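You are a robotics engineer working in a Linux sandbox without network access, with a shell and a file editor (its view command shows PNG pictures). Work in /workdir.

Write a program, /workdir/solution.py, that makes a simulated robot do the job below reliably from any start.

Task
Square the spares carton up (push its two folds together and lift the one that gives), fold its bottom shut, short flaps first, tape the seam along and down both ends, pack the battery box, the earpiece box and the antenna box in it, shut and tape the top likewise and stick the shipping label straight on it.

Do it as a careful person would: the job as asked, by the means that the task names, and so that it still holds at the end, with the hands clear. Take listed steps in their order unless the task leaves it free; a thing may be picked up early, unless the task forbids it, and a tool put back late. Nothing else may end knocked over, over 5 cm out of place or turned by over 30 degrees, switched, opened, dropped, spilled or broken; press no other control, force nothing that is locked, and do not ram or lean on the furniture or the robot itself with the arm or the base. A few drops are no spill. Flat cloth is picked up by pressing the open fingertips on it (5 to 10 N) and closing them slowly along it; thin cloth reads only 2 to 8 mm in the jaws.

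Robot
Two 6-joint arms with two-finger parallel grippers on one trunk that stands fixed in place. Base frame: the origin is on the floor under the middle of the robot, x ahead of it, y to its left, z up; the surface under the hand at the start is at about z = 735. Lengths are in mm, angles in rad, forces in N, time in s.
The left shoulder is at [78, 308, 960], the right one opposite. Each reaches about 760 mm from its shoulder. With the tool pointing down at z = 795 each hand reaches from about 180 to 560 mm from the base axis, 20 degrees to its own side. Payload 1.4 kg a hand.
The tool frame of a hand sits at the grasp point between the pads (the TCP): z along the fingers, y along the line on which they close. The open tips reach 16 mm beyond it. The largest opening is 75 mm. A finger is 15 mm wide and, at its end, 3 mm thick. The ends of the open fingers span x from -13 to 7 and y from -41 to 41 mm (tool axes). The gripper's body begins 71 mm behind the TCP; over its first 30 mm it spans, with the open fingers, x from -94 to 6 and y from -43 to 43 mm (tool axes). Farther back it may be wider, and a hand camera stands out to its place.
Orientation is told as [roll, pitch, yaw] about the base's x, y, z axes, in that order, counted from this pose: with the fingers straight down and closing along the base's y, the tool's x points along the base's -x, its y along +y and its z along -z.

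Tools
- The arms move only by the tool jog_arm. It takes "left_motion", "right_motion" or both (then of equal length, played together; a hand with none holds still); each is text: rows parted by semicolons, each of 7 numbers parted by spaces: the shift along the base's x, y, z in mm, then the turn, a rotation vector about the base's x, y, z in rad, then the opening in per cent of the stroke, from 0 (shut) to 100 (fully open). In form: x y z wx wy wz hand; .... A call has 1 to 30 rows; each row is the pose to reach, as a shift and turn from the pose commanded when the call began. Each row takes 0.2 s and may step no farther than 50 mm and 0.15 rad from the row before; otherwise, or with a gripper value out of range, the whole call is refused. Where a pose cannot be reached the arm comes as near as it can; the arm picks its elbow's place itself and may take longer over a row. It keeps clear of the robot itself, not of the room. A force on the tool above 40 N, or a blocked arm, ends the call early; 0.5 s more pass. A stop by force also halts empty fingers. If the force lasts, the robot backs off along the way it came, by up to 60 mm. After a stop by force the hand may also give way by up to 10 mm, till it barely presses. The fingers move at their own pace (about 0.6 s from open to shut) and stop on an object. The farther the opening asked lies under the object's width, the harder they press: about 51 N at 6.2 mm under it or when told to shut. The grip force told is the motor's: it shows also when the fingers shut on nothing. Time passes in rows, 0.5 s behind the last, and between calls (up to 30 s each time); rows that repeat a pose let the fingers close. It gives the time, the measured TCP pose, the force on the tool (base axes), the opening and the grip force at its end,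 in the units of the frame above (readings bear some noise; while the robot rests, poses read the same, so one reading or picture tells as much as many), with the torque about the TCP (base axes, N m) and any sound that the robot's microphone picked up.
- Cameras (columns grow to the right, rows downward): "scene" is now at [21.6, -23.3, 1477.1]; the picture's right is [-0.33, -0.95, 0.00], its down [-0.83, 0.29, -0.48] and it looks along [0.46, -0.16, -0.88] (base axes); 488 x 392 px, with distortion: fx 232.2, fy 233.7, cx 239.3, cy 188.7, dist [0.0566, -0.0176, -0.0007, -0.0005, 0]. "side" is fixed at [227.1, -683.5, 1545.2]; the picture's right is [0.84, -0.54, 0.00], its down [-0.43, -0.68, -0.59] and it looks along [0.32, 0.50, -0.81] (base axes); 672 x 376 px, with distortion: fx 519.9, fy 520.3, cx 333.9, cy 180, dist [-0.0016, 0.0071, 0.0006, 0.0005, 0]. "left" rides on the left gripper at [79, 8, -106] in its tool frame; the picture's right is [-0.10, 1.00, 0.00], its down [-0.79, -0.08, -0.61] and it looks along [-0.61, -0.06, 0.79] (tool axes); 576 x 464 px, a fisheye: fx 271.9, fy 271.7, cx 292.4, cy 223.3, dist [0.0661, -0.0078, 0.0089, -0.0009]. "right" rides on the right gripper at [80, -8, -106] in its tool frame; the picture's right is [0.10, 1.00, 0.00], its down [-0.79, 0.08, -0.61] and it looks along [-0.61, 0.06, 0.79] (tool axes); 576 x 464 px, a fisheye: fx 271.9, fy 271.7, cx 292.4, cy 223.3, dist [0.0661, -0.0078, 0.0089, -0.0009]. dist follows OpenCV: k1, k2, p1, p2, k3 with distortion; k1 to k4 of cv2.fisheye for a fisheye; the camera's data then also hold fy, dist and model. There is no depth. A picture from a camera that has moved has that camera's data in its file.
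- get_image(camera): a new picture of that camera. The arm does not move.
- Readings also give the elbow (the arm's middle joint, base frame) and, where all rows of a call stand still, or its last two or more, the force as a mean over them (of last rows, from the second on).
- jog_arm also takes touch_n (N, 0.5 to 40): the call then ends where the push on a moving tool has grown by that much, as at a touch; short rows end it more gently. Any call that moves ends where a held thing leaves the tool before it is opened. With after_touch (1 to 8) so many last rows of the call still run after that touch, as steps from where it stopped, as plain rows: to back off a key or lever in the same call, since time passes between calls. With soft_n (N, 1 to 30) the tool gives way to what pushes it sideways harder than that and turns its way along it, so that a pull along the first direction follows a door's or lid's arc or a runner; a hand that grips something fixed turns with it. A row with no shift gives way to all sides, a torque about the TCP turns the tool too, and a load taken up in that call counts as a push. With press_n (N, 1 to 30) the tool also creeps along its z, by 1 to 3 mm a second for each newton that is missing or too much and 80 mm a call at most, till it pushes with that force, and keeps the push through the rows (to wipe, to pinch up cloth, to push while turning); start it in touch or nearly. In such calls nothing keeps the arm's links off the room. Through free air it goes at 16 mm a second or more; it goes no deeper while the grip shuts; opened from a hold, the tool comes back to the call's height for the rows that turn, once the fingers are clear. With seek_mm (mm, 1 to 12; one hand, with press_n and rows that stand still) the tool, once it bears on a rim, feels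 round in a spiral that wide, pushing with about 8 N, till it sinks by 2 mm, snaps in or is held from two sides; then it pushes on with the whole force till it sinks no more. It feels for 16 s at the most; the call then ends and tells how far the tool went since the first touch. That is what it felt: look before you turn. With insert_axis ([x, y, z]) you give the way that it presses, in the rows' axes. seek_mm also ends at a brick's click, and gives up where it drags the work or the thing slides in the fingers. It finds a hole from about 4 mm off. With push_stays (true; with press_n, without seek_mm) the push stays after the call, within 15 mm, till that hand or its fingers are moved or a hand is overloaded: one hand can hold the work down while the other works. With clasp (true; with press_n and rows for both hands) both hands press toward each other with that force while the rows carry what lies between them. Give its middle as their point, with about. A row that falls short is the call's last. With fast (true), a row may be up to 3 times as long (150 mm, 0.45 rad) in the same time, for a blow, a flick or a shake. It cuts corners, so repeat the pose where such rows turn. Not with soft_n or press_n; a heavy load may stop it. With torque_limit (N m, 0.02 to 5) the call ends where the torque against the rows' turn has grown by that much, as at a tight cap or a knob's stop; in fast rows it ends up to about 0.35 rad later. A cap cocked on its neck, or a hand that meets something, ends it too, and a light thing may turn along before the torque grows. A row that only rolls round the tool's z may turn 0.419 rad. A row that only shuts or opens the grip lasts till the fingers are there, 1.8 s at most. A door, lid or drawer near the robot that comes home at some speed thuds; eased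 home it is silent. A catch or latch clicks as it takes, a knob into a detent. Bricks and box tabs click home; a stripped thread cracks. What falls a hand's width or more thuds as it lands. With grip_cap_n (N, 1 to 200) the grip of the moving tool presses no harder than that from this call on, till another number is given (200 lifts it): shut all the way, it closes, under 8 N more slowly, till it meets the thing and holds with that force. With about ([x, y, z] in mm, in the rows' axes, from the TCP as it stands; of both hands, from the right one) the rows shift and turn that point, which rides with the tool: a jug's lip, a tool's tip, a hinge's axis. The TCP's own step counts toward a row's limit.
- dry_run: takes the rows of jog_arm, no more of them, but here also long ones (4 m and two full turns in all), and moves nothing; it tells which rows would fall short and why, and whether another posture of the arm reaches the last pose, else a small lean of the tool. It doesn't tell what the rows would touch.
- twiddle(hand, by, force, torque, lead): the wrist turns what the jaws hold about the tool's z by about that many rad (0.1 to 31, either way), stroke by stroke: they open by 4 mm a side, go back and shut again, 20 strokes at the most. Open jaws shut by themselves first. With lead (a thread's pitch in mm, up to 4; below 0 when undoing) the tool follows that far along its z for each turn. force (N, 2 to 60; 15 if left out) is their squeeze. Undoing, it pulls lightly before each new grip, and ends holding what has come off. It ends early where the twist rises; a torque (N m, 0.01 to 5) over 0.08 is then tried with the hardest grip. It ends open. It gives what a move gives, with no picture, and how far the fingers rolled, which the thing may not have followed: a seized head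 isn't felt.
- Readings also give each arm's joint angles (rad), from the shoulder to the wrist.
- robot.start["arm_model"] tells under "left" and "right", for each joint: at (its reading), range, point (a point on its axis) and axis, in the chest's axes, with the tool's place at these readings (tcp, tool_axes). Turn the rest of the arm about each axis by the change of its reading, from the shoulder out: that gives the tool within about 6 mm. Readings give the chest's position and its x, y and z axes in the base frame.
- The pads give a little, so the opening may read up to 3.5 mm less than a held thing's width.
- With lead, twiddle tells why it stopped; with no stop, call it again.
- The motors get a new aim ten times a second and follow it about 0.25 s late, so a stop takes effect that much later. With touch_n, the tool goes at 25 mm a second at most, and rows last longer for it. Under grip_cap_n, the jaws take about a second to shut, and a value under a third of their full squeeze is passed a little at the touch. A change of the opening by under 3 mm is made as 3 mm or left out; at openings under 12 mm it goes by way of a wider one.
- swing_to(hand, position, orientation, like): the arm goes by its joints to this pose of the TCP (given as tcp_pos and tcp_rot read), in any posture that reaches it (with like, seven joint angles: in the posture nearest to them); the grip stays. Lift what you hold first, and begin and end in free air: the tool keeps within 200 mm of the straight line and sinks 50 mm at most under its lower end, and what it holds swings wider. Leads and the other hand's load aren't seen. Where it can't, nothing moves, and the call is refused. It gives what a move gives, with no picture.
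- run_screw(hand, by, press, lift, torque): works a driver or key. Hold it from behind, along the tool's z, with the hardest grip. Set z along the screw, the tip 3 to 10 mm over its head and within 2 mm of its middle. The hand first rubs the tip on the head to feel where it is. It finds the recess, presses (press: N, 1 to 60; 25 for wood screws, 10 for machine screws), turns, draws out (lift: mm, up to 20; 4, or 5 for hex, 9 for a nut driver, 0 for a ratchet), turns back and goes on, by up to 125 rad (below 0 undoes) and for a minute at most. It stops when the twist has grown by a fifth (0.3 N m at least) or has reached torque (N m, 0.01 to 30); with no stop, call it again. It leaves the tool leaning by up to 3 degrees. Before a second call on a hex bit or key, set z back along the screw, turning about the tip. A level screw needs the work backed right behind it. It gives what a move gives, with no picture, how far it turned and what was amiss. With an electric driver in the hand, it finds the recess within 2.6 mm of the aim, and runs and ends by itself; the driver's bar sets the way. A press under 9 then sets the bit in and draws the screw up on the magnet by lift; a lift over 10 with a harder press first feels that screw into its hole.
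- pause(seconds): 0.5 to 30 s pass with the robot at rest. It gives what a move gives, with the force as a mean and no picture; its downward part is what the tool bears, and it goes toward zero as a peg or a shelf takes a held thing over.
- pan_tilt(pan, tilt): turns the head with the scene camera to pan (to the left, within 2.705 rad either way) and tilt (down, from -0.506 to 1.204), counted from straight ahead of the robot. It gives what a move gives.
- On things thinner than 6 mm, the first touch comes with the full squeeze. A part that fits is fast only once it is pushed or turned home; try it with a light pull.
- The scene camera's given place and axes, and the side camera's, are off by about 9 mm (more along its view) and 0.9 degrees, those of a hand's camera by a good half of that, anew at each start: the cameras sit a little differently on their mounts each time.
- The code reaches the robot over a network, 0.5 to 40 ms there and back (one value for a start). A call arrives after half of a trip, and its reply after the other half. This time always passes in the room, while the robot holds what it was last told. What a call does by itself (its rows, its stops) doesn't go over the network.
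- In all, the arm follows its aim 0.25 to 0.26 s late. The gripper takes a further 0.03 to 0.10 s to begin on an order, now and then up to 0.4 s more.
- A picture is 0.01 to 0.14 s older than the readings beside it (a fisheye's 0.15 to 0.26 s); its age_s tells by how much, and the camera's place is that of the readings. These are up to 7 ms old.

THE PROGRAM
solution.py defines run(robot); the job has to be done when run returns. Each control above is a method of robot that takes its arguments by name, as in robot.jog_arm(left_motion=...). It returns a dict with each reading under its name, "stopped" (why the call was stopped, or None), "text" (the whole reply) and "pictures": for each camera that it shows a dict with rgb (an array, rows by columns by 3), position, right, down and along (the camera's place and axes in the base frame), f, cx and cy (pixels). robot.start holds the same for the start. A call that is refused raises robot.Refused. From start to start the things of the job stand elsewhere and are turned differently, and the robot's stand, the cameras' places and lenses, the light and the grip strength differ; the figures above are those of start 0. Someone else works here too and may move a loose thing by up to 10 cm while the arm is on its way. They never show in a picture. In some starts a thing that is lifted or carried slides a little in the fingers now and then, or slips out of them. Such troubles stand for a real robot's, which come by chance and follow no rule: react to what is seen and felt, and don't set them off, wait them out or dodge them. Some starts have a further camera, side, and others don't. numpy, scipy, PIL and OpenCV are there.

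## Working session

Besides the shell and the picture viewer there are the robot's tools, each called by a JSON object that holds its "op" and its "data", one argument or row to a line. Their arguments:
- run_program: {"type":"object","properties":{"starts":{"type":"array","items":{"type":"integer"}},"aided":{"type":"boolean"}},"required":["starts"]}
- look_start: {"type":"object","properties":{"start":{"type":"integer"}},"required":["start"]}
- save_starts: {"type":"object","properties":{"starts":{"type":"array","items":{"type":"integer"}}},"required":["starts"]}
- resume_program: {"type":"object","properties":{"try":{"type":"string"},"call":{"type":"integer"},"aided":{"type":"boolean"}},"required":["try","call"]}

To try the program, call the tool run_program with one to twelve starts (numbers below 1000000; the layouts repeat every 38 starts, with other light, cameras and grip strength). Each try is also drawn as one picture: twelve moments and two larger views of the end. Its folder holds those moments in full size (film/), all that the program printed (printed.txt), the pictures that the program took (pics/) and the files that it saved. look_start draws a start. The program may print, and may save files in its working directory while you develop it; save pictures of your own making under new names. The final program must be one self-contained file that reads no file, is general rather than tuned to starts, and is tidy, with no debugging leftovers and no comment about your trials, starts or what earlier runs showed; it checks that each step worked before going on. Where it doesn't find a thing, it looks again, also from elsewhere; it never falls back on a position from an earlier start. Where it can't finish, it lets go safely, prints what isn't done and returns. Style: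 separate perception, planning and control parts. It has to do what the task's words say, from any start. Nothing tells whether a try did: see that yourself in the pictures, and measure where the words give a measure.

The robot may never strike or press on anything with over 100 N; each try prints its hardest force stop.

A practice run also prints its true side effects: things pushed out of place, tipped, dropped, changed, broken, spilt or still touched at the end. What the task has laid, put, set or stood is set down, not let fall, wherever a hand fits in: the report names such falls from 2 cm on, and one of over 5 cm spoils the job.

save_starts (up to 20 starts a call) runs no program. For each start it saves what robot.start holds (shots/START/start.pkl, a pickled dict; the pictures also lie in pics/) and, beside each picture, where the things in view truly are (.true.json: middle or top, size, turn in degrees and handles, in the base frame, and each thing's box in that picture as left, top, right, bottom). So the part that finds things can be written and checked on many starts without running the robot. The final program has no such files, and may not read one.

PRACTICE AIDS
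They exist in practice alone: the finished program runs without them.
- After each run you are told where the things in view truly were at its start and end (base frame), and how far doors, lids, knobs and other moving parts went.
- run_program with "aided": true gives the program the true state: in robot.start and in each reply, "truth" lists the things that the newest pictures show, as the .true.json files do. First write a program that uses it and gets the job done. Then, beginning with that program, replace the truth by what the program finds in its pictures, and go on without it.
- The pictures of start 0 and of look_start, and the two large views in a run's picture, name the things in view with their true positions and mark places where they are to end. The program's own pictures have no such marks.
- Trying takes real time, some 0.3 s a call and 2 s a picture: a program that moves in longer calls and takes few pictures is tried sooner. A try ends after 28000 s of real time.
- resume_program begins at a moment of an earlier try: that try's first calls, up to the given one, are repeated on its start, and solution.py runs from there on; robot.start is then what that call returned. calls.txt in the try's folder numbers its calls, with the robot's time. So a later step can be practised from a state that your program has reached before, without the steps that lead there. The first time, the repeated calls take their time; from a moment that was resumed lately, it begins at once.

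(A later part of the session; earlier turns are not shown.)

```bash
cd /workdir; ls; wc -l dev/*.py
```

```text
dev
pics
runs
shots
solution.py
start0
v
   57 dev/cam.py
    7 dev/crop.py
  136 dev/ctl.py
   58 dev/dbg.py
   44 dev/fake.py
   18 dev/grip.py
   14 dev/gunx.py
  184 dev/job.py
   18 dev/k0.py
   74 dev/kin.py
    5 dev/label.py
   10 dev/lay.py
   16 dev/mont.py
   33 dev/pack.py
  188 dev/plan.py
   38 dev/roll.py
   25 dev/s1.py
   31 dev/s10.py
   15 dev/s11.py
   10 dev/s2.py
   20 dev/s3.py
   27 dev/s4.py
   36 dev/s5.py
   37 dev/s6.py
   23 dev/s7.py
   12 dev/s8.py
    9 dev/s9.py
   14 dev/stiff.py
    8 dev/t1.py
   44 dev/tape.py
   35 dev/top.py
   31 dev/vik.py
   26 dev/vu.py
 1303 total
```

```bash
cd /workdir/dev; cat kin.py cam.py plan.py
```

```text
import numpy as np
from scipy.spatial.transform import Rotation as Rot

EX, EY, EZ = np.eye(3)
DOWN = np.diag([-1.0, 1.0, -1.0])          # tool axes with the fingers straight down
AHEAD = np.array([[0, 0, 1.0], [0, 1, 0], [-1, 0, 0]])
BASE = {'left': np.array([60.0, 300.0, 960.0]), 'right': np.array([60.0, -300.0, 960.0])}
LIMIT_LO = np.array([-2.58, -1.535, -1.535, -1.535, -1.535, -2.059])
LIMIT_HI = np.array([2.58, 2.059, 1.483, 1.535, 1.535, 2.059])
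UPPER, FORE, FORE_BEND = 264.0, np.hypot(245, 60), np.arctan2(60, 245)

def vec(*a): return np.array(a, float)
def unit(v): return np.asarray(v, float) / np.linalg.norm(v)
def rot(axis, angle): return Rot.from_rotvec(unit(axis) * angle).as_matrix()
def rx(a): return rot(EX, a)
def ry(a): return rot(EY, a)
def rz(a): return rot(EZ, a)
def rotvec(R): return Rot.from_matrix(R).as_rotvec()
def from_rpy(rpy): return Rot.from_euler('xyz', rpy).as_matrix() @ DOWN
def to_rpy(R): return Rot.from_matrix(R @ DOWN).as_euler('xyz')

def frame(z, x):
    z = unit(z); x = unit(x - z * (np.asarray(x) @ z))
    return np.column_stack([x, np.cross(z, x), z])

def joints_of(hand, q):
    s = 1 if hand == 'right' else -1
    return vec(s * q[0], q[1], q[3] - np.pi / 2, q[4], s * (q[5] - np.pi / 2), s * q[6])

def readings_of(hand, a):
    s = 1 if hand == 'right' else -1
    return [s * a[0], a[1], 0.0, a[2] + np.pi / 2, a[3], s * a[4] + np.pi / 2, s * a[5]]

def chain(hand, a):
    R = rz(a[0]); pts = [BASE[hand] + R @ vec(20, 0, 0)]
    for turn, link in ((ry(a[1]), (0, 0, 264)), (ry(a[2]), (245, 0, 60)), (ry(a[3]), (74, 0, 0)),
                       (rz(-a[4]) @ rx(a[5]), (166.3, 0, -44))):
        R = R @ turn
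        pts.append(pts[-1] + R @ vec(*link))
    return pts, R @ AHEAD

def fk(hand, a):
    pts, R = chain(hand, a)
    return pts[-1], R

def ik(hand, p, R):
    """Joint angles and the least margin to a limit in rad (below 0: out of reach)."""
    w = p - 166.3 * R[:, 2] - 44 * R[:, 0] - BASE[hand]
    a0 = np.arctan2(w[1], w[0])
    M = rz(-a0) @ R @ AHEAD.T
    a4 = -np.arcsin(np.clip(M[1, 0], -1, 1))
    pitch = np.arctan2(-M[2, 0], M[0, 0])
    a5 = np.arctan2(-M[1, 2], M[1, 1])
    r = np.hypot(w[0], w[1]) - 20 - 74 * np.cos(pitch)
    h = w[2] + 74 * np.sin(pitch)
    d = np.hypot(r, h)
    c = (d * d - UPPER ** 2 - FORE ** 2) / (2 * UPPER * FORE)
    bend = np.arccos(np.clip(c, -1, 1))
    a1 = np.arctan2(r, h) - np.arctan2(FORE * np.sin(bend), UPPER + FORE * np.cos(bend))
    a2 = bend - np.pi / 2 + FORE_BEND
    a = vec(a0, a1, a2, pitch - a1 - a2, a4, a5)
    margin = min((a - LIMIT_LO).min(), (LIMIT_HI - a).min(), (UPPER + FORE - 8 - d) / 100)
    return a, margin

def jacobian(hand, a):
    """6 x 6: shift of the TCP in mm and turn in rad for a unit turn of each joint."""
    pts, _ = chain(hand, a)
    R1 = rz(a[0]); R4 = R1 @ ry(a[1] + a[2] + a[3])
    axes = [EZ, R1 @ EY, R1 @ EY, R1 @ EY, -R4 @ EZ, R4 @ rz(-a[4]) @ EX]
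    at = [BASE[hand], pts[0], pts[1], pts[2], pts[3], pts[3]]
    return np.column_stack([np.r_[np.cross(z, pts[-1] - o), z] for z, o in zip(axes, at)])

def between(a, b, share):
    return a[0] + (b[0] - a[0]) * share, Rot.from_rotvec(rotvec(b[1] @ a[1].T) * share).as_matrix() @ a[1]
import numpy as np, cv2
from kin import *

class View:
    """One picture with its camera: maps between pixels and the base frame."""
    def __init__(self, pic):
        self.rgb = pic.get('rgb')
        self.pos = np.array(pic['position'], float)
        u, _, vt = np.linalg.svd(np.column_stack([pic['right'], pic['down'], pic['along']]))
        self.R = u @ vt
        self.f = vec(pic['f'], pic.get('fy', pic['f']))
        self.c = vec(pic['cx'], pic['cy'])
        self.dist = np.array(pic.get('dist', np.zeros(5)), float)
        self.fisheye = pic.get('model') == 'fisheye'

    def project(self, pts):
        pts = np.asarray(pts, float)
        q = (pts.reshape(-1, 3) - self.pos) @ self.R
        k = self.dist
        if self.fisheye:
            r = np.hypot(q[:, 0], q[:, 1]) + 1e-9
            t = np.minimum(np.arctan2(r, q[:, 2]), 1.7)
            t2 = t * t
            xy = q[:, :2] * (t * (1 + t2 * (k[0] + t2 * (k[1] + t2 * (k[2] + t2 * k[3])))) / r)[:, None]
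        else:
            xy = q[:, :2] / np.maximum(q[:, 2:], 1e-3)
            x, y = xy.T
            r2 = np.minimum(x * x + y * y, 3.5)
            g = 1 + r2 * (k[0] + r2 * (k[1] + r2 * k[4]))
            xy = np.column_stack([x * g + 2 * k[2] * x * y + k[3] * (r2 + 2 * x * x),
                                  y * g + k[2] * (r2 + 2 * y * y) + 2 * k[3] * x * y])
        return (xy * self.f + self.c).reshape(pts.shape[:-1] + (2,))

    def rays(self, px):
        px = np.asarray(px, float)
        xy = (px.reshape(-1, 2) - self.c) / self.f
        k = self.dist
        if self.fisheye:
            d = np.hypot(*xy.T) + 1e-9
            t = d.copy()
            for _ in range(12):
                t2 = t * t
                t = d / (1 + t2 * (k[0] + t2 * (k[1] + t2 * (k[2] + t2 * k[3]))))
            q = np.column_stack([xy * (np.sin(t) / d)[:, None], np.cos(t)])
        else:
            xy = cv2.undistortPoints(xy[:, None], np.eye(3), k)[:, 0]
            q = np.column_stack([xy, np.ones(len(xy))])
            q /= np.linalg.norm(q, axis=1)[:, None]
        return (q @ self.R.T).reshape(px.shape[:-1] + (3,))

    def on_plane(self, px, z, normal=EZ):
        d = self.rays(px)
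        return self.pos + d * ((z - self.pos @ normal) / (d @ normal))[..., None]

    def sample(self, pts, image=None):
        px = self.project(pts).astype(np.float32)
        return cv2.remap(self.rgb if image is None else image, px[..., 0], px[..., 1], cv2.INTER_LINEAR)
import numpy as np
from kin import *

def turns(axis, angle):
    """Rotation matrices about a coordinate axis for an array of angles."""
    angle = np.asarray(angle, float)
    R = np.zeros(angle.shape + (3, 3))
    i, j = (axis + 1) % 3, (axis + 2) % 3
    R[..., axis, axis] = 1
    R[..., i, i] = R[..., j, j] = np.cos(angle)
    R[..., j, i] = np.sin(angle)
    R[..., i, j] = -np.sin(angle)
    return R

def links(hand, a):
    """Shoulder, elbow, start of the forearm, wrist and TCP, and the tool's axes, for joint angles (..., 6)."""
    R = turns(2, a[..., 0])
    shoulder = BASE[hand] + R @ vec(20, 0, 0)
    R = R @ turns(1, a[..., 1])
    elbow = shoulder + R @ vec(0, 0, 264)
    R = R @ turns(1, a[..., 2])
    fore, wrist = elbow + R @ vec(40, 0, 55), elbow + R @ vec(245, 0, 60)
    R = R @ turns(1, a[..., 3])
    hub = wrist + R @ vec(74, 0, 0)
    R = R @ turns(2, -a[..., 4]) @ turns(0, a[..., 5])
    return shoulder, elbow, fore, wrist, hub + R @ vec(166.3, 0, -44), R @ AHEAD

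def solve(hand, p, R):
    """Joint angles for poses (..., 3), (..., 3, 3), and the least margin to a limit in rad."""
    w = p - 166.3 * R[..., 2] - 44 * R[..., 0] - BASE[hand]
    a0 = np.arctan2(w[..., 1], w[..., 0])
    M = turns(2, -a0) @ R @ AHEAD.T
    pitch = np.arctan2(-M[..., 2, 0], M[..., 0, 0])
    r, h = np.hypot(w[..., 0], w[..., 1]) - 20 - 74 * np.cos(pitch), w[..., 2] + 74 * np.sin(pitch)
    d = np.hypot(r, h)
    bend = np.arccos(np.clip((d * d - UPPER ** 2 - FORE ** 2) / (2 * UPPER * FORE), -1, 1))
    a1 = np.arctan2(r, h) - np.arctan2(FORE * np.sin(bend), UPPER + FORE * np.cos(bend))
    a2 = bend - np.pi / 2 + FORE_BEND
    a = np.stack([a0, a1, a2, pitch - a1 - a2, -np.arcsin(np.clip(M[..., 1, 0], -1, 1)),
                  np.arctan2(-M[..., 1, 2], M[..., 1, 1])], -1)
    return a, np.minimum(np.minimum(a - LIMIT_LO, LIMIT_HI - a).min(-1), (UPPER + FORE - 8 - d) / 100)

HAND_BALLS = np.array([(-44, 0, -200, 42), (-44, 0, -150, 42), (-66, 0, -92, 42), (-26, 0, -92, 42),
                       (79, 0, -106, 20), (35, 0, -125, 14)], float)
FINGER_BALLS = np.array([(-3, 2, 9, 8), (-8, 5, -8, 13), (-18, 9, -32, 20), (-34, 12, -58, 26)], float)

def tool_balls(opening, held=None):
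    """Balls (x, y, z, radius in tool axes) that cover the hand and what it holds."""
    finger = FINGER_BALLS + vec(0, opening / 2, 0, 0)
    return np.vstack([HAND_BALLS, finger, finger * vec(1, -1, 1, 1)] + ([] if held is None else [held]))

def arm_balls(hand, a, tool):
    shoulder, elbow, fore, wrist, p, R = links(hand, a)
    arm = [shoulder + (elbow - shoulder) * k for k in (0.3, 0.55, 0.8, 1)] + [fore + (wrist - fore) * k for k in (0, 0.25, 0.5, 0.75, 1)]
    at = np.concatenate([np.stack(arm, -2), p[..., None, :] + tool[:, :3] @ np.swapaxes(R, -1, -2)], -2)
    return at, np.r_[[40] * 4, [37] * 4, 40, tool[:, 3]]

class Block:
    """A box in the room: its middle, its axes and its half sizes."""
    def __init__(self, middle, R, half):
        self.middle, self.R, self.half = np.array(middle, float), R, np.array(half, float)
    def gap(self, pts):
        d = np.abs((pts - self.middle) @ self.R) - self.half
        return np.linalg.norm(np.maximum(d, 0), axis=-1) + np.minimum(d.max(-1), 0)

class Balls:
    def __init__(self, at, radii):
        self.at, self.radii = at, radii
    def gap(self, pts):
        d2 = (pts * pts).sum(-1)[..., None] - 2 * pts @ self.at.T + (self.at * self.at).sum(-1)
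        return (np.sqrt(np.maximum(d2, 0)) - self.radii).min(-1)

PLATFORM = Block((-32, 0, 593), np.eye(3), (200, 390, 300))
MAST = Block((0, 0, 1250), np.eye(3), (50, 50, 350))

def clearance(hand, a, tool, obstacles):
    """The least distance between the arm and the room, or its own hand and upper arm."""
    at, radii = arm_balls(hand, a, tool)
    gaps = [(o.gap(at) - radii).min(-1) for o in obstacles]
    gaps.append((PLATFORM.gap(at[..., 4:, :]) - radii[4:] - 5).min(-1))
    gaps.append((MAST.gap(at) - radii).min(-1))
    own = np.linalg.norm(at[..., :3, None, :] - at[..., None, 10:, :], axis=-1) - 40 - radii[10:]
    foot = np.linalg.norm(at[..., 9:, :] - BASE[hand], axis=-1) - 60 - radii[9:]
    return np.min(gaps + [own.min((-1, -2)), foot.min(-1)], 0)

def route(hand, start, goal, tool, obstacles, margin=25.0, level=None):
    """A short way through joint space that keeps clear; near its ends it may be as close as they are."""
    rng = np.random.default_rng(0)
    ends = np.array([start, goal])
    end_gap = clearance(hand, ends, tool, obstacles) - 3
    end_at = links(hand, ends)[4]

    def rate(ways, steps):
        share = np.linspace(0, 1, steps)[:, None]
        a = (ways[:, :-1, None] * (1 - share) + ways[:, 1:, None] * share).reshape(len(ways), -1, 6)
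        p = links(hand, a)[4]
        need = np.minimum(margin, (end_gap + 0.25 * np.linalg.norm(p[..., None, :] - end_at, axis=-1)).min(-1))
        short = np.maximum(need - clearance(hand, a, tool, obstacles), 0).max(-1)
        length = np.linalg.norm(np.diff(p, axis=1), axis=-1).sum(-1) + 150 * np.linalg.norm(np.diff(a, axis=1), axis=-1).sum(-1)
        return short, length + 300 * short

    way = start + (goal - start) * np.linspace(0, 1, 5)[:, None]
    short, cost = rate(way[None], 12)
    if short[0] == 0:
        return ends
    for spread in (0.5, 0.5, 0.35, 0.25, 0.15, 0.1, 0.06, 0.6, 0.6, 0.4, 0.4, 0.25, 0.15, 0.1, 0.05):
        ways = np.repeat(way[None], 100, 0)
        ways[1:, 1:-1] += spread * (0.6 * rng.normal(size=(99, 1, 6)) + 0.5 * rng.normal(size=(99, 3, 6))) * vec(0.6, 0.7, 0.7, 1, 1, 1)
        ways[:, 1:-1] = np.clip(ways[:, 1:-1], LIMIT_LO + vec(0.1, 0.1, 0.4, 0.1, 0.2, 0.1), LIMIT_HI - vec(0.1, 0.1, 0.1, 0.1, 0.2, 0.1))
        short, cost = rate(ways, 8)
        way, short = ways[cost.argmin()], short[cost.argmin()]
        if short < 2 and spread < 0.07:
            break
    return way if short < 0.5 * margin else None

def attitudes(tilts=range(0, 81, 10), headings=range(0, 360, 15), rolls=range(0, 360, 30)):
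    """Tool axes (n, 3, 3): tilted from straight down toward a heading, then rolled; all in degrees."""
    grid = np.radians([(t, h, r) for t in tilts for h in (headings if t else [0]) for r in rolls])
    return turns(2, grid[:, 1]) @ turns(1, -grid[:, 0]) @ DOWN @ turns(2, grid[:, 2])

def ease(hand, p, R, tool, obstacles):
    """How well each of n ways (p: n, m, 3; R: n, m, 3, 3) suits an arm: 1 is roomy, below 0 impossible."""
    a, margin = solve(hand, p, R)
    score = np.minimum(margin.min(-1) / 0.4, 1.5)
    if a.shape[1] > 1:
        score[np.abs(np.diff(a, axis=1)).max((1, 2)) > 1.6] = -1
    good = score > 0
    if good.any():
        room = np.minimum(clearance(hand, a[good], tool, obstacles).min(-1) / 30, 1.5)
        score[good] = np.minimum(score[good], room) + 0.1 * np.maximum(score[good], room) * (room > 0)
    return score

def best_attitude(hand, tips, tool, obstacles, choices=None):
    """The fixed tool axes with which the fingertips best pass through these points."""
    R = (attitudes() if choices is None else choices)[:, None]
    p = np.asarray(tips)[None] - 16 * R[..., 2]
    score = ease(hand, p, np.broadcast_to(R, p.shape + (3,)), tool, obstacles)
    return R[score.argmax(), 0], score.max()

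def sweep(hand, tips, R, tool):
    """The room that an arm takes while its fingertips pass through these points."""
    at, radii = arm_balls(hand, solve(hand, tips - 16 * R[:, 2], np.broadcast_to(R, tips.shape + (3,)))[0], tool)
    return Balls(at.reshape(-1, 3), np.tile(radii, len(tips)))

def best_pair(first, ways, tools, obstacles, tries=6):
    """Tool axes for both hands; ways: hand -> choices of fingertip paths. Gives hand -> (path, axes), and their ease."""
    second = 'left' if first == 'right' else 'right'
    R = attitudes()
    ranked = {}
    for hand in (first, second):
        tips = np.array(ways[hand])[:, None]
        p = (tips - 16 * R[None, :, None, :, 2]).reshape((-1,) + tips.shape[2:])
        axes = np.broadcast_to(np.tile(R, (len(tips), 1, 1))[:, None], p.shape + (3,))
        score = ease(hand, p, axes, tools[hand], obstacles)
        order = np.argsort(-score)[:400]
        ranked[hand] = p[order], axes[order], score[order]
    best = -9, None
    (p1, R1, s1), (p2, R2, s2) = ranked[first], ranked[second]
    at, radii = arm_balls(second, solve(second, p2, R2)[0], tools[second])
    for i in range(0, 400, 8):
        if s1[i] > best[0]:
            tips = p1[i] + 16 * R1[i, 0, :, 2]
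            room = (sweep(first, tips, R1[i, 0], tools[first]).gap(at) - radii).min((1, 2))
            score = np.minimum(np.minimum(s2, s1[i]), room / 40) + 0.02 * s2
            j = score.argmax()
            if score[j] > best[0]:
                best = score[j], {first: (tips, R1[i, 0]), second: (p2[j] + 16 * R2[j, 0, :, 2], R2[j, 0])}
    return best[1], best[0]

def glide(hand, p, R, tool, obstacles, limit=None, apart=None):
    """Picks one of n poses at each of m stations (p: m, n, 3; R: m, n, 3, 3), so that the arm has room and the hand turns little."""
    m, n = p.shape[:2]
    score = ease(hand, p.reshape(-1, 1, 3), R.reshape(-1, 1, 3, 3), tool, obstacles).reshape(m, n)
    if limit is not None:
        score = np.minimum(score, limit)
    a = solve(hand, p, R)[0]
    own = np.exp(np.minimum(-score / 0.2, 12))
    cost, back = own[0], []
    for i in range(1, m):
        flat = R[i - 1].reshape(n, 9)
        total = cost[:, None] + 2.0 * (3 - flat @ flat.T) + 9 * (np.abs(a[i - 1, :, None, 5] - a[i, :, 5]) > 1.5)
        back.append(total.argmin(0))
        cost = total.min(0) + own[i]
    picks = [cost.argmin()]
    for b in reversed(back):
        picks.insert(0, b[picks[0]])
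    picks = np.arange(m), picks
    return score[picks].min(), p[picks], R[picks]
```

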